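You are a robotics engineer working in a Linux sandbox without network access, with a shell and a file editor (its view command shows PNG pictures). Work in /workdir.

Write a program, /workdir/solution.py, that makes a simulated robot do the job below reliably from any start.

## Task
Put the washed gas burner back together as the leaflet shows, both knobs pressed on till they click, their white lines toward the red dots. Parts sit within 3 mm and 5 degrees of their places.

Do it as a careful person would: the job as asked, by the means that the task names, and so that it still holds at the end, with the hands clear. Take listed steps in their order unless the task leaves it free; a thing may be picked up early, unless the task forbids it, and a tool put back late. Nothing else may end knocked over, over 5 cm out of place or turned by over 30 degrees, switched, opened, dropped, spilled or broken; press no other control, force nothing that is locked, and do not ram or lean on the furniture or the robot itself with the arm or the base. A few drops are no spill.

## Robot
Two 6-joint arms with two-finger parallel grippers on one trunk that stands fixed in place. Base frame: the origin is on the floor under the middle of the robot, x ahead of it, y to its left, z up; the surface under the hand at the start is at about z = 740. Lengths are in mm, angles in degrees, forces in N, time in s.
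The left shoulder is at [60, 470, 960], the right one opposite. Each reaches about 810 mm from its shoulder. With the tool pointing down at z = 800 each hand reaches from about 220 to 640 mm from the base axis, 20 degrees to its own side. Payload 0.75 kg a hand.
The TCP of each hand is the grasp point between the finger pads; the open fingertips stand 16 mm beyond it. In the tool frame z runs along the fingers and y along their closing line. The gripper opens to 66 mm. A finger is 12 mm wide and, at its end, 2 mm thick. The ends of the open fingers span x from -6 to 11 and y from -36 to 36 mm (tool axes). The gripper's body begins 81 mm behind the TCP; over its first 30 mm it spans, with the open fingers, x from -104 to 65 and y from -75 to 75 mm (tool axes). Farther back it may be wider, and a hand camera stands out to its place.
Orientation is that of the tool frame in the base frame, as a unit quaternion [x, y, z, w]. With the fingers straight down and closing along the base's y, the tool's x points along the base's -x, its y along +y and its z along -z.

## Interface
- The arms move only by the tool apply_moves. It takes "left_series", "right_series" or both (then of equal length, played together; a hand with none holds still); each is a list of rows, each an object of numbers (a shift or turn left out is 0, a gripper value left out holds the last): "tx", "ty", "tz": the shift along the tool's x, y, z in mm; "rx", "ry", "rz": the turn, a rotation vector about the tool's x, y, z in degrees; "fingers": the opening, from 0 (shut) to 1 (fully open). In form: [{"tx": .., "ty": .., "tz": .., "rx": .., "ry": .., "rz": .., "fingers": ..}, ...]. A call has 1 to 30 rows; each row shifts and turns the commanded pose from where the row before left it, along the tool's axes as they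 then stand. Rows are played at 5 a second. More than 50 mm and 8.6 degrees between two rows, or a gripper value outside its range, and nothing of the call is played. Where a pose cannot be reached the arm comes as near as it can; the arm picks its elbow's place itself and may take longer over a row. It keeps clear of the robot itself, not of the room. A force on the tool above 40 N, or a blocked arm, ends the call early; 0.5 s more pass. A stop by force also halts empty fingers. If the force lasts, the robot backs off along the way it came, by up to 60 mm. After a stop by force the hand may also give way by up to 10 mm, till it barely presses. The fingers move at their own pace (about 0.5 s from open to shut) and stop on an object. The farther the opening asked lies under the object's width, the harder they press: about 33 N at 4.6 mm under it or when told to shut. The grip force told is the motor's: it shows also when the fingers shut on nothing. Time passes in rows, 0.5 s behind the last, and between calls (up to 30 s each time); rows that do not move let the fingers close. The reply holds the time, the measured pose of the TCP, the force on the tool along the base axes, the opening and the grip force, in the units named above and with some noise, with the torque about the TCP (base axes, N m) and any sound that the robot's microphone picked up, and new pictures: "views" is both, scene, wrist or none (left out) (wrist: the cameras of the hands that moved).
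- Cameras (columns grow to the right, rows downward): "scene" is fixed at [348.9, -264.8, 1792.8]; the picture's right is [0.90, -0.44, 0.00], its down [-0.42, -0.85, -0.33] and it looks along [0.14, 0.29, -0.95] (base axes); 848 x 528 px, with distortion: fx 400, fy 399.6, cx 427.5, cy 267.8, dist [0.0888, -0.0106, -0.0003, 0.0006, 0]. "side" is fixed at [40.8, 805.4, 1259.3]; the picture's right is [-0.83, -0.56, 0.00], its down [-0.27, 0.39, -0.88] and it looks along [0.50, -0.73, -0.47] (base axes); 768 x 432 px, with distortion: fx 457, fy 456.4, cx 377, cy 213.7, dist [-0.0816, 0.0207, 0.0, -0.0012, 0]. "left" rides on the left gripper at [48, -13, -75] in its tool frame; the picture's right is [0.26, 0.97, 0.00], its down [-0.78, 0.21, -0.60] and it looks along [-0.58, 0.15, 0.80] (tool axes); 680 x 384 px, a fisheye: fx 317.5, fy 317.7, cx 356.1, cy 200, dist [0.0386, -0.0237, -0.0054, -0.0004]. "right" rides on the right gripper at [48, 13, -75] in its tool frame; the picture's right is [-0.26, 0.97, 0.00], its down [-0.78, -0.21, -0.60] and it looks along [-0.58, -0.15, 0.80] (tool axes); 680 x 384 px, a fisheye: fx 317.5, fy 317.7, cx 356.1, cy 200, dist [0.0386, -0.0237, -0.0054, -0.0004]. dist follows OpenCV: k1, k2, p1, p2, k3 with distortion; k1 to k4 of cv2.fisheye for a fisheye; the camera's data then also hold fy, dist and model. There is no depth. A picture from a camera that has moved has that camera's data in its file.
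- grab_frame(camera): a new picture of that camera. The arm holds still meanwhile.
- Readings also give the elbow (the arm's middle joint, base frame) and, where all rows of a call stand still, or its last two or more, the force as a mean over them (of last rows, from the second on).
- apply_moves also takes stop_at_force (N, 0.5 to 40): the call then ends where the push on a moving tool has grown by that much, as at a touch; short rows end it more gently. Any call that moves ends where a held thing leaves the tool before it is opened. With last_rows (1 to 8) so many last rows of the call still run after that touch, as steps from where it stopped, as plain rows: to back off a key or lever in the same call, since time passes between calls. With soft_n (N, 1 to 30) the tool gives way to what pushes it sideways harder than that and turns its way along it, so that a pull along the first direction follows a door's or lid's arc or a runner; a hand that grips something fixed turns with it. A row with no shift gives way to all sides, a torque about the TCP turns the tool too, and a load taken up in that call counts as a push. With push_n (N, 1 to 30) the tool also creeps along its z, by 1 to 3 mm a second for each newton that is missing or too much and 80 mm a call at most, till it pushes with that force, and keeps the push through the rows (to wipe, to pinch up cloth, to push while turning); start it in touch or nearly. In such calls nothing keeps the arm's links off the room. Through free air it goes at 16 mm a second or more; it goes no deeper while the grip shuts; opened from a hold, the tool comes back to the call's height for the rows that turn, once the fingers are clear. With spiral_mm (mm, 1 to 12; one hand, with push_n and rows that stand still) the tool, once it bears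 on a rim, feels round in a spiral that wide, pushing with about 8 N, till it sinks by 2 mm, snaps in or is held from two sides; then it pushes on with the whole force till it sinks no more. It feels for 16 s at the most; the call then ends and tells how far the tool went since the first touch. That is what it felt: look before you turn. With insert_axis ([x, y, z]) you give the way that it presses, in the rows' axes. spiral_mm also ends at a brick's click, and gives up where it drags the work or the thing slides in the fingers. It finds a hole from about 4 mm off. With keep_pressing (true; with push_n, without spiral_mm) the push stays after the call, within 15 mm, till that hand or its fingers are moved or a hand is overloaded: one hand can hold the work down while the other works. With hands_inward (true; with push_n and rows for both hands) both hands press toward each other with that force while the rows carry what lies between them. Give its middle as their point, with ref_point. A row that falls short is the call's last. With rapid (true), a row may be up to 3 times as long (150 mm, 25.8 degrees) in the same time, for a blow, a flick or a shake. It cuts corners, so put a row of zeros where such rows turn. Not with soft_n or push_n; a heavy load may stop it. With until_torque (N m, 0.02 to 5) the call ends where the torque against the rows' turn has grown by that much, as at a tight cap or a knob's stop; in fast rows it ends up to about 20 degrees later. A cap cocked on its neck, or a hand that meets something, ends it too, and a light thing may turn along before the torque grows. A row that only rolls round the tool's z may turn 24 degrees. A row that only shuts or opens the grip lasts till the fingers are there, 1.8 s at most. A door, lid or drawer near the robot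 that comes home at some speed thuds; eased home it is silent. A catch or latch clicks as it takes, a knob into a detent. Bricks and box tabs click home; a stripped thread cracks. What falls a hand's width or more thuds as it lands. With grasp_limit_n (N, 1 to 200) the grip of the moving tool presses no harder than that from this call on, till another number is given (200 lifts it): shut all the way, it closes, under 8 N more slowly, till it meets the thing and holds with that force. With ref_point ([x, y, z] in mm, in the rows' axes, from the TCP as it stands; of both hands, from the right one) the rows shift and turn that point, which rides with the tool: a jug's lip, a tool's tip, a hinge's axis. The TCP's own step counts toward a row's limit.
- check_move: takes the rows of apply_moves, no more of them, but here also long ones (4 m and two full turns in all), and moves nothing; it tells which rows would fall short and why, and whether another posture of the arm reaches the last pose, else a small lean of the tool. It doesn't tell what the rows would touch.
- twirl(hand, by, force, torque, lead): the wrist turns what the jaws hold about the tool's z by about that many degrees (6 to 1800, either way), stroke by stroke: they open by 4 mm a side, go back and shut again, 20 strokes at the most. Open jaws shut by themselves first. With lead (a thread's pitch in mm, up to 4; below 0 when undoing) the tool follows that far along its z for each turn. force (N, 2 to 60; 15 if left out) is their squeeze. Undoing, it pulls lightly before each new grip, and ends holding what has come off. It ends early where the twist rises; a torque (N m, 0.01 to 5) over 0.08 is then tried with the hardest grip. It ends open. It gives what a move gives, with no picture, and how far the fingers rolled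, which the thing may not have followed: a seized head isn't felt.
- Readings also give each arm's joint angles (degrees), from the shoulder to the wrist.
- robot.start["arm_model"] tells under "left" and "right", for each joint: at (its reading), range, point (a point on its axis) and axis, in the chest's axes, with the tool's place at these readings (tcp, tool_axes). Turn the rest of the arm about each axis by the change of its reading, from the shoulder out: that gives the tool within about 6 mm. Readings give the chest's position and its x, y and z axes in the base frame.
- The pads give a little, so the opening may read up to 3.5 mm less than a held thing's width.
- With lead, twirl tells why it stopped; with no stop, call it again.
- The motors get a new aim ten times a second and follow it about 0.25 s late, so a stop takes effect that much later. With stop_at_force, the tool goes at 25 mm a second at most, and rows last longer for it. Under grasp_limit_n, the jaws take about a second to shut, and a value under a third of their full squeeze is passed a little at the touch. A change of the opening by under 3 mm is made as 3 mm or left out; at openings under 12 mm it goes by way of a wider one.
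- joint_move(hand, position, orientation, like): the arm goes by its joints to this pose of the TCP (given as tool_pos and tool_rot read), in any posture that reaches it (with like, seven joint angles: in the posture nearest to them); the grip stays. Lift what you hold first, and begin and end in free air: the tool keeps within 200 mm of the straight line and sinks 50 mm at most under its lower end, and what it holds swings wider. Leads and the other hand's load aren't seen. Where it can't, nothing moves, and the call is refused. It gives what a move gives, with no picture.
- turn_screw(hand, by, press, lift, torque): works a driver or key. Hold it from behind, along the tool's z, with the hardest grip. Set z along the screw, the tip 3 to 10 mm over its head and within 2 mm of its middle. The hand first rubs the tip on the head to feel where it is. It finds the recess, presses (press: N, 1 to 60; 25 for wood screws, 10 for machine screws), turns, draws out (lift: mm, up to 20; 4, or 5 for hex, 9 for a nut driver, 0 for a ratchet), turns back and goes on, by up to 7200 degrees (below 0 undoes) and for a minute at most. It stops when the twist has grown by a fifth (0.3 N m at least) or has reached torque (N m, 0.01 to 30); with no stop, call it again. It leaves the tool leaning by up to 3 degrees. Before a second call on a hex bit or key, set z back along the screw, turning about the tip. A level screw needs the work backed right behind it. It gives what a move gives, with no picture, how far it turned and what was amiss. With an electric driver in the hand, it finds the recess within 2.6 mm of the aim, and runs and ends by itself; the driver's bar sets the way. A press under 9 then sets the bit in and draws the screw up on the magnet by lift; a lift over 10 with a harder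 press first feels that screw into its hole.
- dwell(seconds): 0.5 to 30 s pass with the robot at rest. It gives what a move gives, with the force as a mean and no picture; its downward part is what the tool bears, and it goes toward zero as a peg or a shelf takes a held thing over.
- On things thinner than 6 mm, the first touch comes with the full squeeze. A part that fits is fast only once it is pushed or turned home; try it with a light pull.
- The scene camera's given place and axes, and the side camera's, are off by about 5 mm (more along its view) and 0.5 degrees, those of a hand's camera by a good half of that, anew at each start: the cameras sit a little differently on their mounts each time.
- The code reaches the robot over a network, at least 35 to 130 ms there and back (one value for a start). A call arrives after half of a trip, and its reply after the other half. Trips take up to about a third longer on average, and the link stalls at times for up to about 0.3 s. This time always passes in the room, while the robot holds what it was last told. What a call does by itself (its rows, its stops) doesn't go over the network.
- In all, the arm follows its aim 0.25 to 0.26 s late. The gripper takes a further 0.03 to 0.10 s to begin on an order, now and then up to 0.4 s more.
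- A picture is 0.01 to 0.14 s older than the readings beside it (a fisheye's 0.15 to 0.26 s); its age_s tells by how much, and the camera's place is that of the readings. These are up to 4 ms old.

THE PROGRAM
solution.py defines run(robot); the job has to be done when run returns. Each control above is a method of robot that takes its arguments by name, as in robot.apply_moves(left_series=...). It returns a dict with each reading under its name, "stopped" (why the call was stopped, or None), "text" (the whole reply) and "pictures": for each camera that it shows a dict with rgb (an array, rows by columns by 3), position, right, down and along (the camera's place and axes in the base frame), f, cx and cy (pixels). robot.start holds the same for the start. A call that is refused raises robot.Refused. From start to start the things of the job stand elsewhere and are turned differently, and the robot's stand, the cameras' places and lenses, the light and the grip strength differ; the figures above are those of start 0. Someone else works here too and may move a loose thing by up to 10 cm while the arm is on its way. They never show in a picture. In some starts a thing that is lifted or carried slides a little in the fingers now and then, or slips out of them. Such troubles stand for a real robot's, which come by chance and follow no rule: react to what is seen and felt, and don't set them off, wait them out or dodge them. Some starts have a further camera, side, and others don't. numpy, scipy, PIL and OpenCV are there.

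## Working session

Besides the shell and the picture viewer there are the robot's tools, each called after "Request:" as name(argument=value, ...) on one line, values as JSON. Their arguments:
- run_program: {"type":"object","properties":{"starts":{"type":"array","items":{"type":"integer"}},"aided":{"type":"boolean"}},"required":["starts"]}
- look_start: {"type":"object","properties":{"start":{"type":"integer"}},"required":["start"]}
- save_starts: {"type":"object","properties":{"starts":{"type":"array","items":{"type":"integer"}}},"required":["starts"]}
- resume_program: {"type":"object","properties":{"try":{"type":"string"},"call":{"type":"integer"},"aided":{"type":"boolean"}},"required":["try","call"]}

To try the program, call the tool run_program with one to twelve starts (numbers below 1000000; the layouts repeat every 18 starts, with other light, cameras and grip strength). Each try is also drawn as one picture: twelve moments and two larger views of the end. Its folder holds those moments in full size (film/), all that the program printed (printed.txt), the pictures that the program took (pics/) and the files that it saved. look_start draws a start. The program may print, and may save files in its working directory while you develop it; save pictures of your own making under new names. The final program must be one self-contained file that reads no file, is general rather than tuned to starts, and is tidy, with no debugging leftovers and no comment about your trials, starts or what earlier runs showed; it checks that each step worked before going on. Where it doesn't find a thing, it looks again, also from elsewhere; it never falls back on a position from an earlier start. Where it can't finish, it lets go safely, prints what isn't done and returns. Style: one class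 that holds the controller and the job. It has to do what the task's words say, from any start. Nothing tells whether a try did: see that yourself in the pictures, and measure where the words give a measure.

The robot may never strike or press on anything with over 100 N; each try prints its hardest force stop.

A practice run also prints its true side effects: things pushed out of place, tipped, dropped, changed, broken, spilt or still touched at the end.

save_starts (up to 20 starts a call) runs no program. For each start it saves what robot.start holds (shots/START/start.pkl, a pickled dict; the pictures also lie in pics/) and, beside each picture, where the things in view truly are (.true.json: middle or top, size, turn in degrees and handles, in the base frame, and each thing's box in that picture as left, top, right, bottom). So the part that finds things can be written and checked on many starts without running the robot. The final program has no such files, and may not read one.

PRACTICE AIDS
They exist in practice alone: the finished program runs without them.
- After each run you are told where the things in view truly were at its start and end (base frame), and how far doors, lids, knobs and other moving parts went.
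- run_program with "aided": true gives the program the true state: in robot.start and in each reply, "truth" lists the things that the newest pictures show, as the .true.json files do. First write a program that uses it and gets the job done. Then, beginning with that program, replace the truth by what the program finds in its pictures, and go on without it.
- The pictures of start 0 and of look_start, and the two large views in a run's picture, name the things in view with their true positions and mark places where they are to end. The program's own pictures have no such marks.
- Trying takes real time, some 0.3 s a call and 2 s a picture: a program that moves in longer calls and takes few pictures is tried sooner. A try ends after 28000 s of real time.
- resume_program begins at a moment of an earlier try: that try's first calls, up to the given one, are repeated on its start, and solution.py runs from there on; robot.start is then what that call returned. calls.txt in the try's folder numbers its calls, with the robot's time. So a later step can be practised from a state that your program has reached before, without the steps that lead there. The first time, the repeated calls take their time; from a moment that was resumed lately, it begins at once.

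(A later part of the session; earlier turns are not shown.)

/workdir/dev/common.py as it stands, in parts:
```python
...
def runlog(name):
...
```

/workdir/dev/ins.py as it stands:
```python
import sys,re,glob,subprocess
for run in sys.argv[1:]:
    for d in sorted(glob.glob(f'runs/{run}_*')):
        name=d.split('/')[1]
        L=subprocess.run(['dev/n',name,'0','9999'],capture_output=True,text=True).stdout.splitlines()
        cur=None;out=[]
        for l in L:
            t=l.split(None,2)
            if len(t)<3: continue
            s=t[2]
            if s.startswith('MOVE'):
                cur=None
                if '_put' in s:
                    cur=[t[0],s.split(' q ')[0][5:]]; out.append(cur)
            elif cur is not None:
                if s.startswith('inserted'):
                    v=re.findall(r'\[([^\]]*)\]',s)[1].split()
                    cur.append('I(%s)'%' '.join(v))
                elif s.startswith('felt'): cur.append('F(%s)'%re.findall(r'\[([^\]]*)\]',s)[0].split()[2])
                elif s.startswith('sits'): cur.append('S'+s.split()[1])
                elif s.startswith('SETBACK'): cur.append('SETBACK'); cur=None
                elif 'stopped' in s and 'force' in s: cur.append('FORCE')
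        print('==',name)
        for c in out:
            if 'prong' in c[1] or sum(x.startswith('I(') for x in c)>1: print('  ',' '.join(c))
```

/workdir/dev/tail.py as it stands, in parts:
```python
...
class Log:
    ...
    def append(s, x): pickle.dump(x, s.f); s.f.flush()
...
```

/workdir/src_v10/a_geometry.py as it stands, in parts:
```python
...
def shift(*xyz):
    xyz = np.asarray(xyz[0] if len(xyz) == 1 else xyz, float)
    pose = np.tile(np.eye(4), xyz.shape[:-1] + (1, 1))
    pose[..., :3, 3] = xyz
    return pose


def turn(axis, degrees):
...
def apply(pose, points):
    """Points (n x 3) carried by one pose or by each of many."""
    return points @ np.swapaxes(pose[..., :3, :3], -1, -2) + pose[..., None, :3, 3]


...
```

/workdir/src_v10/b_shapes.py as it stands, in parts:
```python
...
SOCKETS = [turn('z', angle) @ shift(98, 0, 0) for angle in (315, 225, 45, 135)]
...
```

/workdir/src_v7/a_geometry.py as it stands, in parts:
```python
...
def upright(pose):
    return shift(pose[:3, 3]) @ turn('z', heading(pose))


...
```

```bash
cd /workdir; dev/n 022_start209 770 815 | cut -c1-200; dev/s 022_start209 | cut -c1-200; ls runs/022_start209; cat dev/tail.py
```

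```text
 775 1920 held 0.20 0.76 332 [ 4.45 1.1 1.92 2.96 0.4 -3.9 ] opening 19.80
 775 1920 MOVE pan prong _put left 3.82 151 50.00 q [-35.42 31.43 72.21 -86.4 69.19 -29.1 ]
 778 1934 base left 1.00 28 [-0.44 -0.05 -0.23 -0. 0.05 0.01]
 778 1934 held 0.37 0.49 279 [ 1.07 0.07 -2.65 0.38 -0.59 0.17] opening 19.50
 780 1938 creep [-0.28 -0.87 32.52] stalled 0.52 push 0.90
 781 1938 creep [-0.19 -0.33 29.71] stalled 0.00 push 1.00
 782 1939 creep [ 0.03 -0.21 27.52] stalled 0.00 push 1.20
 783 1940 creep [ 0.22 -0.17 24.48] stalled 0.00 push 1.00
 784 1941 creep [ 0.4 0.38 22.43] stalled 0.00 push 1.80
 785 1942 creep [ 1.35 0.71 20.4 ] stalled 0.00 push 1.50
 786 1942 creep [ 1.39 0.47 18.65] stalled 0.38 push 3.90
 787 1943 creep [ 1.54 0.68 16.7 ] stalled 0.44 push 2.70
 788 1944 creep [ 1.27 0.51 12.57] stalled 0.00 push 2.70
 789 1945 creep [ 1.24 0.34 11.36] stalled 1.19 push 3.40
 790 1946 creep [1.39 0.17 8.96] stalled 0.59 push 4.80
 791 1946 creep [1.49 0.04 7.52] stalled 1.43 push 5.50
 792 1947 creep [1.45 0.17 5.56] stalled 1.50 push 6.60
 793 1948 creep [1.52 0.12 4.96] stalled 3.59 push 9.40
 794 1949 creep [ 1.67 -0.07 4.8 ] stalled 6.36 push 11.30
 794 1949 inserted 0 [0. 0.] [-1.25 -1.1 2.81 -0.88 3.52 -0.34] False
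 795 1949 base left 1.00 28 [-0.01 -0.25 0.06 -0.01 -0.01 -0. ]
 795 1949 held 0.55 0.59 242 [ 0.37 0.14 0.68 0.77 0.94 -0.21] opening 19.50
 795 1949 sits 6.09 [-1.07 -2.18 2.69] 3.95 0.24
 799 1953 base left 0.92 72 [ 0.35 -0.33 0.33 -0.02 -0.05 -0.02]
 799 1953 placed pan prong 0.72 0.97 92 [-0.44 -1.55 3.6 -3.63 -2.51 2.11]
 799 1953 sits 4.30 [-0.44 -1.55 3.6 ] 4.41 2.11
 801 1961 base left 0.92 118 [-0.09 -0.35 0.13 -0.04 -0.01 -0.03]
 801 1961 placed pan prong 0.78 1.00 53 [ 0. 0.5 3.2 2.33 -2.11 -1.76]
 801 1961 sits 3.74 [0. 0.5 3.2] 3.15 -1.76
 804 1969 base left 0.98 54 [ 0.46 -0.05 0.32 0. -0.08 -0. ]
 804 1969 placed pan prong 0.83 0.99 72 [-0.26 -1.46 2.74 -2.78 -2.81 2.33]
 804 1969 sits 3.43 [-0.26 -1.46 2.74] 3.95 2.33
 804 1969 checkpoint 10
 806 1975 tray 1.00 192 [-1.38 -2.99]
 806 1975 measure knob 1.00 66 [567.07 448.21 743.95] 73.12 0.07 [ 0.3 -0.07 0.03]
 806 1975 MOVE knob _pick left 2.56 84 10.00 q [ 7.82 42.97 66.89 -20.1 75.61 -64.8 ]
 809 1987 measure knob 0.97 98 [566.77 448.16 743.81] 72.11 0.31 [-0.3 -0.05 -0.14]
 811 1989 creep [-0.16 -4.41 21.44] stalled 0.00 push 2.70
 812 1990 creep [-1.08 -3.02 18.95] stalled 0.00 push 3.20
 813 1991 creep [-1.13 -3.21 15.92] stalled 0.00 push 2.50
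 814 1992 creep [-1.25 -2.72 12.99] stalled 0.00 push 4.00
 815 1992 creep [-1.1 -1.96 9.12] stalled 0.00 push 2.60
== 022_start209
[cp prepared @173] [cp 0 @240] [cp 1 @290] [cp 2 @347] [cp 3 @408] [cp 4 @471] [cp 5 @521]  332 553 TESTDROP burner cap [ 470.24 -317.26 865.87] 19.69
 333 554 !! ['heard: thud']
 339 574 TRUTH [455.0, -321.0, 752.0] tilt 0 yaw 9.00 est [ 453.36 -318.22 751.81] 1.52 [-0.02 -0.02 1. ]
 341 587 TRUTH [455.0, -321.0, 752.0] tilt 0 yaw 9.00 est [ 454.49 -319.1 751.72] 1.51 [-0.02 -0.02 1. ]
[cp 6 @643] [cp 7 @717] [cp 8 @781]  520 818 TESTDROP pan prong [ 647.53 -300.77 864.08] 12.47
 533 914 TRUTH [566.0, -285.0, 761.0] tilt 106 yaw 33.00 est [ 562.98 -283.07 765.46] 108.10 [-0.5 0.81 -0.31]
 535 932 TRUTH [566.0, -285.0, 761.0] tilt 106 yaw 33.00 est [ 564.07 -281.98 765.35] 108.02 [-0.51 0.8 -0.31]
[cp 9 @1030]  639 1082 TESTDROP pan prong [ 663.86 -176.61 843.41] 11.93
 640 1084 !! ['heard: thud']
 728 1834 TRUTH [708.0, -142.0, 761.0] tilt 97 yaw -172.00 est [ 707.03 -137.19 760.75] 93.53 [ 0.15 -0.99 -0.06]
 731 1853 TRUTH [708.0, -142.0, 761.0] tilt 97 yaw -172.00 est [ 707.76 -137.9 760.93] 93.66 [ 0.17 -0.98 -0.06]
[cp 10 @1969]  854 2034 !! ['heard: snap']
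[cp 11 @2038]  895 2088 !! ['heard: snap']
[cp 12 @2092] 
calls.txt
check.pkl
film
film.png
log.pks
notes.txt
pics
printed.txt
solution.py
import pickle, time, traceback, os
np.set_printoptions(precision=2, suppress=True, linewidth=200)
NOTES = open('notes.txt', 'w', buffering=1) if os.path.basename(os.getcwd()) != 'workdir' else None
LIMIT = 2100
class Log:
    def __init__(s): s.f = open('log.pks', 'wb')
    def append(s, x): pickle.dump(x, s.f); s.f.flush()
class Proxy:
    def __init__(s, robot):
        s._t = None; s._r = robot; s.start = robot.start; s.Refused = robot.Refused; s.log = Log(); s.n = 0; s.clock = 0
        s._keep('start', None, robot.start)
    def _keep(s, name, kw, r):
        r = dict(r)
        r['pictures'] = {c: {k: (cv2.imencode('.png', v)[1] if k == 'rgb' else v) for k, v in p.items()} for c, p in (r.get('pictures') or {}).items()}
        s.log.append((name, kw, r)); s.clock = r.get('clock', s.clock); s.truth = r.get("truth") if r["pictures"] else getattr(s, "_t", None); s._t = s.truth
    def __getattr__(s, name):
        def call(**kw):
            s.n += 1
            if s.clock > LIMIT: raise TimeoutError('dev limit')
            try:
                r = getattr(s._r, name)(**kw)
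            except s.Refused as e:
                s.log.append((name, kw, {'refused': str(e)})); say('REFUSED', name, e); raise
            s._keep(name, kw, r)
            ex = [l for l in r['text'].split('\n') if l and not l.split(':')[0].startswith(('left_', 'right_', 'left joints allow', 'right joints allow', 'chest', 'clock', 'truth', 'taken', 'stops so far'))]
            if ex: say('   !!', ex)
            return r
        return call
PROXY = None
def say(*a):
    NOTES.write('%4d %5.0f ' % (PROXY.n, PROXY.clock) + ' '.join(('%.2f' % x if isinstance(x, float) else str(x)) for x in a) + '\n')
def checkpoint(job, name):
    d = {k: v for k, v in vars(job).items() if k != 'robot'}; d['pass_tables'] = {}
    CHECK[name] = (PROXY.n, freeze(d)); say('checkpoint', name)
CHECK = {}
KINDS = dict(BOWL=BOWL, TUBE=TUBE, HEAD=HEAD, RING=RING, CROWN=CROWN, CAP=CAP, PRONG=PRONG, KNOB=KNOB)
def freeze(d):
    import io
    class P(pickle.Pickler):
        def persistent_id(s, o):
            for n, k in KINDS.items():
                if o is k: return n
    f = io.BytesIO(); P(f).dump(d); return f.getvalue()
def thaw(b):
    import io
    class U(pickle.Unpickler):
        def persistent_load(s, n): return KINDS[n]
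    return U(io.BytesIO(b)).load()
plain_run = run
main = plain_run
def run(robot):
    global PROXY
    PROXY = Proxy(robot)
    try:
        main(PROXY)
    except Exception:
        say(traceback.format_exc()); print(traceback.format_exc()[-700:])
    finally:
        pickle.dump(CHECK, open('check.pkl', 'wb')); say('cpu', time.process_time())
```

```bash
cd /workdir; sed -n 1,200p dev/replay.py
```

```text
from lib import *
import lib
def rlog(name):
    L=runlog(name)
    return L
def thawpics(r):
    r=dict(r); r['pictures']={c:{k:(cv2.imdecode(v,cv2.IMREAD_UNCHANGED) if k=='rgb' and v.ndim<3 else v) for k,v in p.items()} for c,p in (r.get('pictures') or {}).items()}
    return r
class Done(Exception): pass
class Mock:
    class Refused(Exception): pass
    def __init__(s,L,n=0,stop=None):
        s.L=L; s.n=n; s.start=thawpics(L[0][2]); s.stop=stop or len(L)-1; s.sent=[]
    def __getattr__(s,name):
        def call(**kw):
            if s.n>=s.stop: raise Done('end of log')
            s.n+=1; n,k,r=s.L[s.n]
            if n!=name: raise Done(f'diverged at {s.n}: {name} vs {n}')
            if 'refused' in r: raise s.Refused(r['refused'])
            return thawpics(r)
        return call
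KINDS = dict(BOWL=BOWL, TUBE=TUBE, HEAD=HEAD, RING=RING, CROWN=CROWN, CAP=CAP, PRONG=PRONG, KNOB=KNOB)
def thaw(b):
    import io
    class U(pickle.Unpickler):
        def persistent_load(s, n): return KINDS[n]
    return U(io.BytesIO(b)).load()
def rundir(name): return f'/workdir/runs/{name}' if os.path.isdir(f'/workdir/runs/{name}') else sorted(glob.glob(f'/workdir/runs/{name}*'))[-1]
def job(name,check=None,stop=None,verbose=True):
    L=runlog(name); M=Mock(L,stop=stop)
    lib.say=(lambda *a: print(M.n,*[('%.2f'%x if isinstance(x,float) else x) for x in a])) if verbose else (lambda *a:None)
    lib.checkpoint=lambda *a:None
    if check is None: return BurnerJob(M),M
    n,b=pickle.load(open(rundir(name)+'/check.pkl','rb'))[check]
    J=BurnerJob.__new__(BurnerJob); J.__dict__.update(thaw(b)); J.robot=M; M.n=n
    return J,M
def commands(L):
    """True commanded joints after each call, from the rows."""
    cmd={h:None for h in SHOULDERS}; out=[]
    rd=lambda r,h: np.array(r[h+'_joint angles'])[[0,1,3,4,5,6]]*JOINT_SIGNS[h]
    for h in cmd: cmd[h]=forward(h,rd(L[0][2],h))
    for i,(n,k,r) in enumerate(L):
        if 'refused' in r: continue
        if n=='joint_move':
            T=shift(k['position']); T[:3,:3]=Rotation.from_quat(k['orientation']).as_matrix(); cmd[k['hand']]=T
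            out.append((i,k['hand'],backward(k['hand'],T)[None],rd(r,k['hand']),r))
        if n=='apply_moves':
            for h in cmd:
                if h+'_series' in k:
                    Q=[backward(h,cmd[h])]
                    for row in k[h+'_series']:
                        cmd[h]=cmd[h]@twist([row.get(a,0) for a in ROW]); Q.append(backward(h,cmd[h]))
                    out.append((i,h,np.array(Q),rd(r,h),r))
    return out
FITS=[]
_fit=lib.fit
def spy(M):
    def f(picture,shape,expected,cov,start=None,others=(),reaches=(5,3,2,1.5),**k):
        r=_fit(picture,shape,expected,cov,start,others,reaches,**k); FITS.append((M.n,picture,shape,expected,r)); return r
    lib.fit=f
def sheet(calls,z=1,crop=None,cols=2,name='f',gamma=0.7,expected=True):
    ims=[]
    for n in calls:
        F=[f for f in FITS if f[0]==n]
        if not F: continue
        im=show(F[0][1],[f[4] for f in F],z,gamma)
        if expected:
            for f in F: overlay(im,f[1],f[2],f[3],z,(255,255,0))
        if crop: im=im[crop[1]*z:crop[3]*z,crop[0]*z:crop[2]*z].copy()
        cv2.putText(im,str(n),(4,14),0,0.5,(255,255,255),1); ims.append(im)
    save(name,tile(ims,cols))
def resumed(name,stop=None,verbose=True):
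    """Job as it stood at the start of a resumed try."""
    import re,base64,zlib
    src=open(rundir(name)+'/solution.py').read(); L=runlog(name)
    m=re.search(r"b64decode\(b'([^']*)'",src)
    if not m:
        J,M=job(name,stop=stop,verbose=verbose); spy(M); return J,M
    n=int(re.search(r'robot.n = (\d+)',src).group(1)); L=[L[0]]*n+L
    M=Mock(L,n,stop)
    lib.say=(lambda *a: print(M.n,*[('%.2f'%x if isinstance(x,float) else x) for x in a])) if verbose else (lambda *a:None)
    lib.checkpoint=lambda *a:None
    J=BurnerJob.__new__(BurnerJob); J.__dict__.update(thaw(zlib.decompress(base64.b64decode(m.group(1))))); J.robot=M; spy(M)
    return J,M
def play(f,*a):
    try: f(*a)
    except (Done,Setback) as e: print('ended:',repr(e))
def replay_body(run,stop=None):
    import re
    J,M=resumed(run,stop)
    src=open(rundir(run)+'/solution.py').read()
    body=src[src.index('job.robot = robot; robot.n'):].split('\n',1)[1]
    import textwrap
    g=dict(vars(lib)); g.update(job=J,robot=M,say=lib.say,checkpoint=lambda *a:None)
    play(exec,textwrap.dedent(body),g)
    return J,M
def fromcheck(run,check,stop,verbose=False):
    J,M=job(run,check,stop=stop,verbose=verbose); spy(M)
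    play(J._assemble)
    return J,M
HELD=[]
def spy_held():
    orig=BurnerJob._measure_held
    def f(self,arm,picture):
        before=self._tool(arm)@arm.held.grip
        orig(self,arm,picture); HELD.append((self.robot.n,picture,arm.held.kind,before,arm.held.pose.copy(),self._tool(arm),self.base,arm.held.grasp,self._screens(arm.held)))
    BurnerJob._measure_held=f
def heldsheet(calls,z=2,crop=(200,0,540,330),cols=2):
    ims=[]
    for n in calls:
        h=[h for h in HELD if h[0]==n][0]
        im=show(h[1],[],z); overlay(im,h[1],h[2].shape,h[3],z,(255,255,0)); overlay(im,h[1],h[2].shape,h[4],z,(0,255,0)); overlay(im,h[1],BASE,h[6],z,(255,0,0))
        if crop: im=im[crop[1]*z:crop[3]*z,crop[0]*z:crop[2]*z].copy()
        cv2.putText(im,str(n),(4,14),0,0.5,(255,255,255),1); ims.append(im)
    save('f',tile(ims,cols))
def with_drops(run):
    """Makes _pick repeat the harness's deliberate drops of that run."""
    import re
    marks={int(l.split()[0]) for l in open(rundir(run)+'/notes.txt') if 'TESTDROP' in l}
    orig=getattr(BurnerJob,'_pick0',BurnerJob._pick); BurnerJob._pick0=orig
    def f(self,part,move):
        orig(self,part,move); arm=move.arm
        if arm.held and self.robot.n+1 in marks:
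            self._play(arm,[],None,1); arm.command=arm.joints+lags(arm.name,arm.joints)[0]
            arm.held,part.dropped,part.known=None,True,False
            self._play(arm,[],part.hold.width+16,rest=3); part.pose=self._grounded(part.kind,part.pose)
            raise Setback('test drop')
    BurnerJob._pick=f
_fromcheck=fromcheck
def fromcheck(run,check,stop,verbose=False):
    with_drops(run); return _fromcheck(run,check,stop,verbose)
```

```bash
cd /workdir; cat > dev/seated.py <<'E'
from replay import *
import sys
for run in sys.argv[1:]:
  for d in sorted(glob.glob(f'/workdir/runs/{run}_*')):
    name=d.split('/')[-1]; L=runlog(name)
    base=None; last={}
    for n,(f,k,r) in enumerate(L):
        if not r.get('pictures') or not r.get('truth'): continue
        for t in r['truth']:
            if t['name']=='boiling ring': base=t
        if base is None: continue
        B=shift(*base['centre'])@turn('z',base['yaw']+90)@shift(19.3,0,19)
        for t in r['truth']:
            if t['name']=='pan prong':
                p=apply(np.linalg.inv(B),np.array([t['centre']]))[0]
                for i,S in enumerate(SOCKETS):
                    q=apply(np.linalg.inv(S),p[None])[0]
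                    if np.linalg.norm(q-(-24,0,45))<8: last[i]=(n,q.round(1),t['tilt'],round((t['yaw']-base['yaw']+45+180)%90-0,0))
    print(name,' | '.join(f'{v[1]} t{v[2]} y{v[3]}' for i,v in sorted(last.items())))
E
cd dev; python seated.py 021 022
```

```text
021_start180 [-23.5  -0.1  46. ] t0 y0.0 | [-23.1  -0.6  46. ] t1 y1.0 | [-23.7  -0.4  46. ] t0 y0.0
021_start182 [-26.    0.8  45. ] t4 y0.0 | [-24.9   0.1  46. ] t3 y1.0 | [-25.3   0.5  45. ] t4 y0.0
021_start183 [-24.7  -0.2  45. ] t4 y0.0 | [-25.   -0.9  45. ] t4 y0.0 | [-26.1   0.2  45. ] t4 y0.0 | [-24.2   0.2  46. ] t1 y0.0
021_start184 [-25.5   1.   46. ] t4 y0.0 | [-25.2  -0.9  45. ] t4 y0.0 | [-25.1   0.   45. ] t4 y0.0 | [-24.7  -0.5  45. ] t4 y0.0
021_start185 [-25.2   0.9  45. ] t4 y0.0 | [-24.7   2.3  46. ] t5 y0.0 | [-23.1   0.5  46. ] t0 y1.0 | [-24.8   1.3  46. ] t2 y0.0
021_start187 [-22.9  -0.9  46. ] t0 y0.0 | [-24.6  -0.   45. ] t4 y0.0 | [-24.9   0.3  46. ] t1 y0.0 | [-23.8   0.9  46. ] t2 y0.0
021_start189 [-25.9   1.7  46. ] t5 y0.0 | [-24.1   0.2  46. ] t2 y0.0 | [-23.9  -0.2  46. ] t0 y0.0 | [-25.6   0.7  45. ] t4 y0.0
021_start192 [-23.7   0.   46. ] t0 y0.0 | [-24.7   0.5  45. ] t4 y0.0
021_start195 [-23.9  -0.   46. ] t1 y0.0 | [-24.2   0.3  46. ] t2 y0.0
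021_start197 [-24.6  -0.7  45. ] t4 y0.0 | [-25.   -0.4  45. ] t4 y0.0 | [-24.1  -0.4  46. ] t1 y1.0 | [-25.9   0.   45. ] t4 y0.0
022_start200 [-25.8  -0.7  45. ] t4 y0.0 | [-25.4  -0.3  45. ] t4 y0.0 | [-25.6   0.4  45. ] t4 y0.0
022_start201 
022_start202 [-24.8   0.3  45. ] t4 y0.0 | [-23.7   0.5  46. ] t2 y0.0 | [-25.8  -0.7  45. ] t4 y0.0 | [-25.4   0.3  45. ] t4 y0.0
022_start203 [-25.2   0.9  45. ] t4 y0.0 | [-25.6   0.3  45. ] t4 y0.0 | [-25.3  -0.1  45. ] t4 y0.0 | [-25.6   0.7  45. ] t4 y0.0
022_start204 [-25.1  -0.   45. ] t4 y0.0 | [-24.7   0.5  45. ] t4 y0.0 | [-25.6   0.4  45. ] t4 y0.0 | [-25.2   0.9  45. ] t4 y0.0
022_start205 [-25.   -1.4  45. ] t4 y0.0 | [-24.   -0.8  45. ] t4 y0.0 | [-25.7  -0.4  45. ] t4 y0.0 | [-25.2   1.   45. ] t4 y0.0
022_start206 [-25.3   0.1  45. ] t4 y0.0 | [-24.9   0.1  45. ] t4 y0.0 | [-25.9  -0.3  45. ] t4 y0.0 | [-25.6  -0.3  45. ] t4 y0.0
022_start207 [-25.3  -0.5  45. ] t4 y0.0 | [-24.9  -0.5  45. ] t4 y0.0 | [-25.9   0.7  45. ] t4 y0.0 | [-24.9  -0.1  45. ] t4 y0.0
022_start208 [-25.1  -0.   45. ] t4 y0.0 | [-25.4  -0.3  45. ] t4 y0.0 | [-25.6   0.4  45. ] t4 y0.0 | [-24.4   0.2  45. ] t4 y0.0
022_start209 [-25.8  -0.3  45. ] t4 y0.0 | [-25.4  -1.2  45. ] t4 y0.0 | [-25.6  -0.6  46. ] t4 y0.0 | [-24.5   0.6  45. ] t4 y0.0
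```

```bash
cd /workdir; cat > dev/seated2.py <<'E'
from replay import *
import sys,re
for run in sys.argv[1:]:
  for d in sorted(glob.glob(f'/workdir/runs/{run}_*')):
    name=d.split('/')[-1]
    try: L=runlog(name)
    except Exception as e: continue
    base=None; hist={i:[] for i in range(4)}
    for n,(f,k,r) in enumerate(L):
        if not r.get('pictures') or not r.get('truth'): continue
        for t in r['truth']:
            if t['name']=='boiling ring': base=t
        if base is None: continue
        B=shift(*base['centre'])@turn('z',base['yaw']+90)@shift(19.3,0,19)
        for t in r['truth']:
            if t['name']=='pan prong':
                p=apply(np.linalg.inv(B),np.array([t['centre']]))[0]
                for i,S in enumerate(SOCKETS):
                    q=apply(np.linalg.inv(S),p[None])[0]
                    if np.linalg.norm(q-(-24,0,45))<9: hist[i].append((n,q.round(1),t['tilt']))
    notes=[l.split(None,2) for l in open(d+'/notes.txt') if re.match(r' *\d+ +\d+ ',l)]
    for i,h in hist.items():
        if not h: continue
        n0=h[0][0]
        mv=[x for x in notes if int(x[0])<=n0 and x[2].startswith('MOVE') and '_put' in x[2]]
        ins=[x for x in notes if int(x[0])<=n0+1 and x[2].startswith('inserted')]
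        cr=[x for x in notes if int(x[0])<=int(ins[-1][0]) and 'creep' in x[2]]
        seq=[];
        for x in h:
            s=f'{x[0]-n0}:{x[1][0]},{x[1][1]},{x[1][2]:.0f}/t{x[2]}'
            if not seq or seq[-1].split(':')[1]!=s.split(':')[1]: seq.append(s)
        print(name[:3],name[9:],i,mv[-1][2].split()[4:7:2],re.sub(' +',' ',re.findall(r'\[([^\]]*)\]',ins[-1][2])[-1]),'push',cr[-1][2].split()[-1],'|',' '.join(seq[:5]))
E
cd dev; python seated2.py 021 022 | cut -c1-230
```

```text
021 180 0 ['right', '154']  0.31 0.74 0.92 0.29 -0.05 -0.21 push 6.20 | 0:-23.5,-1.5,46/t2 4:-23.5,-0.1,46/t0
021 180 1 ['left', '154'] -0.24 1.27 1.28 0.55 -0.23 -0.14 push 6.60 | 0:-23.1,-0.6,47/t0 4:-23.1,-0.6,46/t1
021 180 2 ['left', '169']  0.02 -1.54 -0.36 -0.15 0.17 -0.13 push 7.80 | 0:-23.7,-0.4,46/t0
021 182 0 ['right', '168'] -0.32 0.55 1.89 0.36 0.1 0.07 push 6.40 | 0:-23.9,0.2,46/t1 4:-25.3,0.1,46/t3 257:-25.3,0.1,46/t4 346:-26.0,0.8,45/t4
021 182 1 ['right', '168'] -0.67 0.21 4.04 0.24 0.92 0.26 push 11.50 | 0:-22.1,0.2,46/t1 4:-24.9,0.1,46/t3
021 182 2 ['left', '170']  0.85 -1.39 0.18 0.26 -0.16 -0.02 push 6.30 | 0:-22.4,-0.8,47/t2 4:-25.3,0.5,45/t4
021 183 0 ['right', '154']  0.7 1.4 0.25 0.91 -0.27 -0.66 push 6.80 | 0:-23.3,-1.6,46/t2 4:-25.4,-0.9,45/t4 489:-24.7,-0.2,45/t4
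021 183 1 ['right', '5'] -1.27 0.5 0.96 0.03 0.6 -0.26 push 12.80 | 0:-24.2,-0.2,46/t2 4:-25.0,-0.9,45/t4
021 183 2 ['left', '153']  0.51 -1.94 2.5 -0.17 0.27 0.02 push 10.80 | 0:-23.3,-2.6,47/t3 4:-25.4,-1.9,46/t4 117:-26.1,0.2,46/t4 122:-26.1,0.2,45/t4
021 183 3 ['right', '169'] -0.26 -0.96 0.19 -0.43 -0.11 0.15 push 5.60 | 0:-23.5,0.9,46/t1 4:-24.2,0.2,46/t1
021 184 0 ['right', '154']  0.71 2.28 -0.38 0.34 0.1 -0.31 push 6.90 | 0:-22.0,0.2,47/t0 4:-24.8,1.7,46/t5 659:-24.8,1.7,46/t4 889:-25.5,1.0,46/t4
021 184 1 ['right', '7'] -0.53 -0.14 -0.34 0.02 0.27 0.07 push 11.00 | 0:-23.7,0.5,46/t1 4:-24.4,-0.2,46/t2 349:-24.4,-0.2,46/t3 485:-25.2,-0.9,46/t3 759:-25.2,-0.9,46/t4
021 184 2 ['left', '153'] -1.46 -1.39 1.79 0.23 0.42 -0.08 push 9.40 | 0:-23.1,-2.2,46/t3 4:-25.1,0.0,45/t4
021 184 3 ['left', '4'] -0.46 -0.48 4.92 0.12 -1.77 0.24 push 12.20 | 0:-26.1,-0.4,47/t5 4:-24.7,-0.5,45/t4
021 185 0 ['right', '168'] -1.4 1.33 1.51 0.18 0.65 0.23 push 8.30 | 0:-23.0,1.5,46/t2 4:-24.5,0.2,46/t3 287:-25.2,0.9,46/t3 339:-25.2,0.9,46/t4 363:-25.2,0.9,45/t4
021 185 1 ['right', '168']  0.32 3.35 2.92 0.51 0.14 -0.25 push 12.00 | 0:-24.7,2.3,46/t4 326:-24.7,2.3,46/t5
021 185 2 ['left', '169'] -0.49 -1.23 0.08 -0.49 -0.14 -0.1  push 7.30 | 0:-23.1,0.5,46/t1 4:-23.1,0.5,46/t0
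021 185 3 ['left', '45']  1.55 1.4 4.36 0.26 -0.54 -0.17 push 10.20 | 0:-24.1,0.6,46/t2 79:-24.8,1.3,46/t2
021 187 0 ['right', '155']  0.34 2.46 0.63 0.08 0.05 -0.31 push 6.50 | 0:-23.5,-0.2,46/t1 4:-22.9,-0.9,46/t0
021 187 1 ['right', '47'] -1.23 0.44 0.84 0.17 0.21 0.  push 11.60 | 0:-23.8,0.6,46/t2 4:-24.6,-0.0,45/t4
021 187 2 ['left', '3']  0.17 -0.56 1.73 0.2 -0.12 -0.01 push 12.80 | 0:-24.3,-0.5,46/t1 4:-24.9,0.3,46/t1
021 187 3 ['left', '46'] -1.49 -0.46 1.02 0.09 0.71 -0.37 push 12.90 | 0:-23.8,0.9,46/t2
021 189 0 ['right', '2'] -0.62 0.19 1.74 -0.83 -0.01 0.05 push 9.10 | 0:-24.5,0.2,46/t1 4:-24.0,-3.4,46/t5 7:-24.5,1.6,46/t4 219:-25.1,2.4,46/t4 315:-25.9,1.7,46/t4
021 189 1 ['right', '4'] -0.33 0.22 0.99 0.07 0.15 0.2  push 9.40 | 0:-22.7,0.1,46/t0 4:-24.1,0.2,46/t1 68:-24.1,0.2,46/t2
021 189 2 ['left', '169'] -0.15 -0.96 0.47 -0.87 -0.12 -0.38 push 5.80 | 0:-24.5,2.0,46/t2 4:-23.9,-0.2,46/t0
021 189 3 ['right', '153']  0.34 -0.48 1.6 0.86 0.23 0.02 push 6.00 | 0:-22.1,-0.2,47/t2 4:-24.9,-0.1,46/t4 47:-25.6,0.7,45/t4
021 192 0 ['right', '154'] -0.01 1.49 -0.15 1.37 -0.04 -0.3  push 9.10 | 0:-23.6,-1.4,47/t1 4:-23.7,0.0,46/t0
021 192 1 ['left', '4'] -0.35 -0.12 0.39 -1.17 -0.01 0.36 push 12.50 | 0:-22.6,1.2,46/t2 4:-24.7,0.5,45/t4
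021 195 0 ['right', '154'] -0.14 1.52 0.03 0.23 0.07 0.12 push 6.10 | 0:-23.2,-0.8,46/t0 4:-23.9,-0.0,46/t1
021 195 1 ['right', '5'] -0.23 0.17 1.06 -0. -0.21 0.09 push 7.50 | 0:-24.2,0.3,46/t2
021 197 0 ['right', '168'] -0.81 1.49 2.53 0.02 0.52 0.31 push 10.10 | 0:-22.3,1.3,47/t2 4:-24.5,0.7,46/t4 167:-25.3,0.1,46/t4 248:-24.6,-0.7,45/t4
021 197 1 ['right', '6'] -0.56 -0.72 0.67 -0.17 -0.24 0.43 push 11.50 | 0:-25.0,-0.4,45/t4
021 197 2 ['left', '169']  0.2 -1.17 0.5 -0.37 -0.14 -0.04 push 7.20 | 0:-24.1,-0.4,46/t1
021 197 3 ['left', '6'] -2.41 -0.63 0.93 0.46 0.61 0.26 push 8.20 | 0:-24.6,-1.5,46/t3 4:-25.9,0.0,46/t3 45:-25.9,0.0,46/t4 49:-25.9,0.0,45/t4
022 200 0 ['right', '168'] -0.92 0.59 1.21 0.22 3.03 0.33 push 6.80 | 0:-21.7,-0.4,48/t3 4:-25.3,0.1,45/t4 172:-25.8,-0.7,45/t4
022 200 1 ['right', '5'] -1.66 0.45 0.54 0.07 3.2 -0.24 push 10.90 | 0:-22.1,0.2,47/t1 4:-24.1,-0.6,46/t2 83:-24.9,0.1,46/t2 112:-24.7,-0.9,46/t2 119:-24.7,-0.9,46/t3
022 200 2 ['left', '181'] -0.4 -1.78 2.76 -0.79 3.17 -0.34 push 10.30 | 0:-21.6,-1.5,48/t5 2:-21.0,0.7,49/t4 13:-22.1,2.6,48/t4 20:-21.2,-2.3,48/t4 22:-21.3,-0.9,49/t3
022 202 0 ['right', '154'] 0.05 1.58 0.3 0.23 2.77 0.1  push 6.30 | 0:-21.3,-0.5,48/t3 4:-24.8,0.3,45/t4
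022 202 1 ['right', '56'] -2.11 -0.08 -0.77 0.1 3.39 -0.14 push 6.10 | 0:-22.3,0.5,47/t1 4:-23.7,0.5,46/t1 205:-23.7,0.5,46/t2
022 202 2 ['left', '3'] -0.21 -0.59 0.9 -1. 2.86 -0.08 push 5.90 | 0:-21.6,-0.8,48/t2 4:-25.8,-0.7,45/t4
022 202 3 ['left', '6'] -1.78 -0.31 -0.06 -0.09 3.88 0.09 push 13.20 | 0:-22.6,0.2,46/t0 4:-25.4,0.3,46/t4 44:-25.4,0.3,45/t4
022 203 0 ['right', '168'] -1.05 0.78 1.42 0.04 3.14 -0.16 push 7.20 | 0:-21.0,0.7,48/t3 4:-25.2,0.9,45/t4
022 203 1 ['right', '5'] -0.69 -0.22 0.68 0.25 3.34 -0.23 push 12.20 | 0:-22.7,0.1,46/t0 4:-24.9,-0.5,46/t3 237:-25.6,0.3,46/t3 262:-25.6,0.3,46/t4 301:-25.6,0.3,45/t4
022 203 2 ['left', '169'] -0.34 -1.42 0.82 -0.68 3.07 -0.19 push 7.00 | 0:-21.0,1.1,49/t3 4:-25.3,-0.1,45/t4
022 203 3 ['right', '153'] -0.76 -1.26 1.19 0.55 3.63 -0.25 push 7.70 | 0:-20.7,-1.7,49/t5 4:-24.9,-0.1,46/t4 50:-25.6,0.7,45/t4
022 204 0 ['right', '168'] -0.51 1.13 1.5 -0.4 3.17 -0.38 push 10.50 | 0:-20.9,1.5,48/t3 4:-25.1,-0.0,45/t4
022 204 1 ['right', '5'] -2.14 0.01 0.39 0.28 3.91 -0.31 push 13.60 | 0:-21.9,0.6,47/t1 4:-24.7,0.5,45/t4
022 204 2 ['left', '169'] -0.57 -1.82 0.3 -0.97 3.38 -0.4  push 6.60 | 0:-21.3,0.5,48/t3 4:-25.6,0.4,45/t4
022 204 3 ['left', '7'] -2.85 0.68 0.26 0.32 3.99 0.08 push 9.00 | 0:-22.4,1.0,47/t1 4:-25.2,0.9,45/t4
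022 205 0 ['right', '155'] -0.34 2.15 1.28 0.16 3.26 -0.14 push 6.50 | 0:-20.5,0.9,49/t5 4:-25.5,0.8,46/t4 307:-24.9,-0.0,46/t4 393:-25.0,-1.4,45/t4
022 205 1 ['right', '7'] -0.06 -0.79 1.52 0.13 4.23 0.1  push 7.70 | 0:-19.0,-0.6,50/t4 4:-24.0,-0.8,45/t4
022 205 2 ['left', '3'] -0.22 -0.5 2.24 0.53 3.05 -0.23 push 12.00 | 0:-22.2,-1.4,48/t3 4:-25.7,-0.4,45/t4
022 205 3 ['right', '170'] -0.38 -1.05 0.86 0.23 2.7 -0.34 push 6.10 | 0:-21.2,-0.8,48/t3 4:-25.2,1.0,45/t4
022 206 0 ['right', '154'] -0.12 1.82 0.94 -0.34 3. -0.23 push 7.30 | 0:-21.0,0.3,48/t3 4:-25.3,0.1,45/t4
022 206 1 ['right', '5'] -2.05 0.75 0.74 -0.14 3.73 -0.25 push 12.40 | 0:-21.4,1.0,47/t1 4:-24.9,0.1,45/t4
022 206 2 ['left', '160'] -0.07 -0.56 0.77 -0.21 2.81 -0.01 push 6.50 | 0:-21.7,-0.0,48/t3 4:-25.9,-0.3,45/t4
022 206 3 ['right', '169'] -0.56 -0.94 0.83 -0.54 2.77 -0.15 push 6.80 | 0:-20.7,0.7,48/t3 4:-25.6,-0.3,45/t4
022 207 0 ['right', '2'] -0.77 0.95 1.16 -0.69 2.94 0.23 push 7.00 | 0:-21.7,0.0,48/t3 4:-26.1,-2.6,46/t5 7:-25.9,1.7,46/t4 138:-25.2,0.9,46/t4 360:-25.3,-0.5,45/t4
022 207 1 ['right', '48'] -1.31 -0.23 1.7 0.2 3.48 -0.2  push 6.50 | 0:-20.7,-0.7,48/t3 4:-24.9,-0.5,45/t4
022 207 2 ['left', '169'] -0.38 -1.92 0.36 -0.39 3.04 -0.54 push 9.20 | 0:-21.0,-0.3,48/t3 4:-25.9,0.7,45/t4
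022 207 3 ['right', '153'] -1.45 0.12 -0.27 -1.55 3.34 0.15 push 6.40 | 0:-20.5,2.5,48/t4 4:-24.9,-0.1,45/t4
022 208 0 ['right', '168'] -0.96 1.44 0.72 0.99 3.21 0.74 push 10.90 | 0:-20.9,0.1,48/t3 4:-25.1,-0.0,45/t4
022 208 1 ['right', '4'] -1. -0.35 1.83 -0.06 3.33 -0.12 push 9.90 | 0:-21.1,-0.1,48/t2 4:-25.4,-0.3,45/t4
022 208 2 ['right', '68'] -2.9 -0.3 36.08 -0.07 3.15 -0.  push -4.20 | 0:-20.6,-0.2,49/t5 5:-25.6,0.4,45/t4
022 208 3 ['right', '153'] -1.72 -1.01 -1.66 0.41 3.57 -0.81 push 5.00 | 0:-20.9,-0.4,48/t3 4:-24.4,0.2,45/t4
022 209 0 ['right', '156']  1.46 1.89 1.93 2.23 2.14 -0.8  push 8.00 | 0:-22.3,-1.1,48/t3 4:-25.8,-0.3,45/t4
022 209 1 ['right', '8'] -2.14 0.55 1.82 0.13 5.27 -0.52 push 9.40 | 0:-20.5,-0.6,50/t4 4:-25.4,-1.2,45/t4
022 209 2 ['left', '215'] -1.03 -2.81 2.6 -1.62 3.27 -0.03 push 12.50 | 0:-21.4,-0.7,48/t4 4:-25.6,-0.6,46/t4
022 209 3 ['left', '151'] -1.25 -1.1 2.81 -0.88 3.52 -0.34 push 11.30 | 0:-20.3,-0.9,48/t3 4:-24.5,0.6,45/t4
```

```bash
cd /workdir
Z=1 dev/p 022_start200 612 634 651 668 694 713 737 764; cat src/a_geometry.py | sed -n 60,203p
```

```text
    return carry.T @ carry


def unit(vectors):
    return vectors / (np.linalg.norm(vectors, axis=-1, keepdims=True) + 1e-12)


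def ramp(value, low, high):
    return np.clip((value - low) / (high - low), 0, 1)


def tilt(pose):
    return np.degrees(np.arccos(np.clip(pose[..., 2, 2], -1, 1)))


def heading(pose):
    return np.degrees(np.arctan2(pose[1, 0] - pose[0, 1], pose[0, 0] + pose[1, 1]))


def middle(kind, pose):
    return pose[:3, :3] @ kind.middle + pose[:3, 3]


def level_axes(kind, pose):
    """Axes like the robot's at the lowest level of a part, given in the part's own."""
    foot = *middle(kind, pose)[:2], apply(pose, kind.points)[:, 2].min()
    return between(pose, shift(foot))


def likeliest(cov, misses):
    """Where in a plane to try next for a hole, given the doubt about it and the tries that missed."""
    spots = np.array(list(product(np.arange(-7, 7.1, 0.25), repeat=2)))
    chances = np.exp(-0.5 * np.sum(spots @ np.linalg.inv(cov) * spots, 1))
    for miss in misses:
        chances *= 1 - 0.85 * np.exp(-0.5 * np.sum((spots - miss) ** 2, 1))
    return spots[chances.argmax()]


def pointing(yaw, lean):
    """A tool that points down, its camera at the rear, leaning forward along that yaw."""
    return turn('z', yaw) @ turn('y', 180 - np.asarray(lean, float))


# ------------------------------------------------------------------------------------------- arms

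SHOULDERS = {'left': np.array([60., 470, 960]), 'right': np.array([60., -470, 960])}
JOINT_SIGNS = {'left': np.array([-1, 1, 1, -1, 1, -1]), 'right': np.ones(6)}
UPPER_ARM, ELBOW_OFFSET, FOREARM, HAND_LENGTH = 300, 59.55, 300, 199.8
LOWEST_JOINTS = np.array([-120, -70, 23, -150, 8, -168])
HIGHEST_JOINTS = np.array([120, 66, 155, 150, 122, 168])
JOINT_SAG = np.array([0, 0.135, 0.075, 0.25, 0.2, 0])        # per mm that a degree lifts the hand
JOINT_PLAY = np.array([0.1, 0.05, 0.36, 0.1, 0.13, 0.1])     # friction, to either side
JOINT_DRAG = np.array([0, 0.085, 0, 0, 0, 0])                # more friction, per mm as above

# The hand in the tool's axes. A finger's sections are z, x from, x to, y from and y to (outward
# from half the opening); the boxes of the body are x from, x to, half of y, z from and z to.
FINGER = np.array([(-84, -36, 29, 8, 28), (-57, -28, 25, 6.5, 27), (-49, -24.6, 26.8, 6, 27),
                   (-44, -23, 25.4, 5.6, 27), (-41, -22, 22, 5.4, 27), (-40, -21.6, 21, 5.3, 21.6),
                   (16.2, -2.5, 8.1, 0, 2)])
HAND_BODY = np.array([(-35, 32, 75, -112, -74), (40, 64, 26, -100, -60),
                      (-104, -35, 26, -130, -82), (-42, 42, 40, -240, -110)])
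PAD = shift(3, 0, 9)   # the place on the fingers that is laid against a part


def squared(grip, grasp):
    """A part's pose in the tool's axes, turned and shifted so that the pads lie flat on it."""
    slip = untwist(between(PAD, grip @ grasp @ PAD)) * (1, 0, 1, 0, 1, 0)
    return PAD @ twist(slip) @ np.linalg.inv(grasp @ PAD)


def forward(hand, joints):
    q = np.moveaxis(joints, -1, 0)
    return (shift(SHOULDERS[hand]) @ turn('z', q[0]) @ turn('y', q[1])
            @ shift(ELBOW_OFFSET, 0, UPPER_ARM) @ turn('y', q[2]) @ shift(0, 0, FOREARM)
            @ turn('z', q[3]) @ turn('y', q[4]) @ turn('z', q[5]) @ shift(0, 0, HAND_LENGTH))


def backward(hand, tool):
    """Joint angles for tool poses; beyond reach the elbow comes out straight."""
    wrist = tool[..., :3, 3] - HAND_LENGTH * tool[..., :3, 2] - SHOULDERS[hand]
    x, y, z = np.moveaxis(wrist, -1, 0)
    upper, bend = np.hypot(UPPER_ARM, ELBOW_OFFSET), np.arctan2(ELBOW_OFFSET, UPPER_ARM)
    span = np.clip(np.linalg.norm(wrist, axis=-1), 50, upper + FOREARM - 1e-6)
    rise = np.arccos((upper ** 2 + span ** 2 - FOREARM ** 2) / (2 * upper * span))
    fold = np.arccos((span ** 2 - upper ** 2 - FOREARM ** 2) / (2 * upper * FOREARM))
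    arm = np.degrees([np.arctan2(y, x), np.arctan2(np.hypot(x, y), z) - rise - bend, fold + bend])
    rest = between(turn('z', arm[0]) @ turn('y', arm[1] + arm[2]), tool)
    return np.stack([*arm, np.degrees(np.arctan2(rest[..., 1, 2], rest[..., 0, 2])), tilt(rest),
                     np.degrees(np.arctan2(rest[..., 2, 1], -rest[..., 2, 0]))], -1)


def jacobian(hand, joints, depth=0):
    """How far a point on the tool's axis moves along x, y and z for a degree of each joint."""
    tools = forward(hand, joints[..., None, :] + 1e-3 * np.vstack([np.zeros(6), np.eye(6)]))
    points = (tools @ (0, 0, depth, 1))[..., :3]
    return np.swapaxes(points[..., 1:, :] - points[..., :1, :], -1, -2) / 1e-3


def lags(hand, joints):
    """By how much the commands lead the joints for the arm's weight, and for their friction."""
    levers = jacobian(hand, joints, -110)[..., 2, :]
    return JOINT_SAG * levers, JOINT_PLAY + JOINT_DRAG * np.abs(levers)


def strain(joints):
    """How awkward a posture is; infinite where the arm cannot take it."""
    margin = np.minimum(joints - LOWEST_JOINTS, HIGHEST_JOINTS - joints)
    cost = (ramp(margin, 14, 0) ** 2).sum(-1) + 2 * ramp(joints[..., 2], 70, 30) ** 2
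    cost += (joints[..., 3] / 90) ** 2 + 2 * ramp(joints[..., 4], 28, 8) ** 2
    cost += 0.3 * (joints[..., 5] / 150) ** 2
    return np.where(margin.min(-1) > 0, cost, np.inf)


def clearance(tools, points, inner, outer, load=None):
    """The least gap between the points and the hand at each tool pose.

    The fingers count at all openings from inner to outer. A load is the pose of a held part in
    the tool's axes and the two corners of the box that it fills.
    """
    centres = tools[:, :3, 3]
    near = np.all((points > centres.min(0) - 170) & (points < centres.max(0) + 170), 1)
    local = apply(np.linalg.inv(tools), np.vstack([points[near], (0, 0, -1e4)])).astype(np.float32)
    x, y, z = local[..., 0], np.abs(local[..., 1]), local[..., 2]
    x0, x1, _, y1 = (np.interp(z, FINGER[:, 0], column) for column in FINGER.T[1:])
    gap = np.maximum.reduce([x0 - x, x - x1, inner / 2 - y, y - y1 - outer / 2,
                             z - FINGER[-1, 0], FINGER[0, 0] - z])
    for x0, x1, half, z0, z1 in HAND_BODY:
        gap = np.minimum(gap, np.maximum.reduce([x0 - x, x - x1, y - half, z0 - z, z - z1]))
    if load is not None:
        pose, low, high = load
        own = apply(np.linalg.inv(pose), local)
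        gap = np.minimum(gap, np.maximum(low - own, own - high).max(-1))
    return gap.min(1)


def hand_corners(opening):
    """The corners of the hand in the tool's axes, those of the fingertips last."""
    body = [(x, side * half, z) for x0, x1, half, z0, z1 in HAND_BODY
            for x, side, z in product((x0, x1), (1, -1), (z0, z1))]
    fingers = [(x, side * (opening / 2 + y1), z) for z, x0, x1, _, y1 in FINGER
               for x, side in product((x0, x1), (1, -1))]
    return np.array(body + fingers)
```

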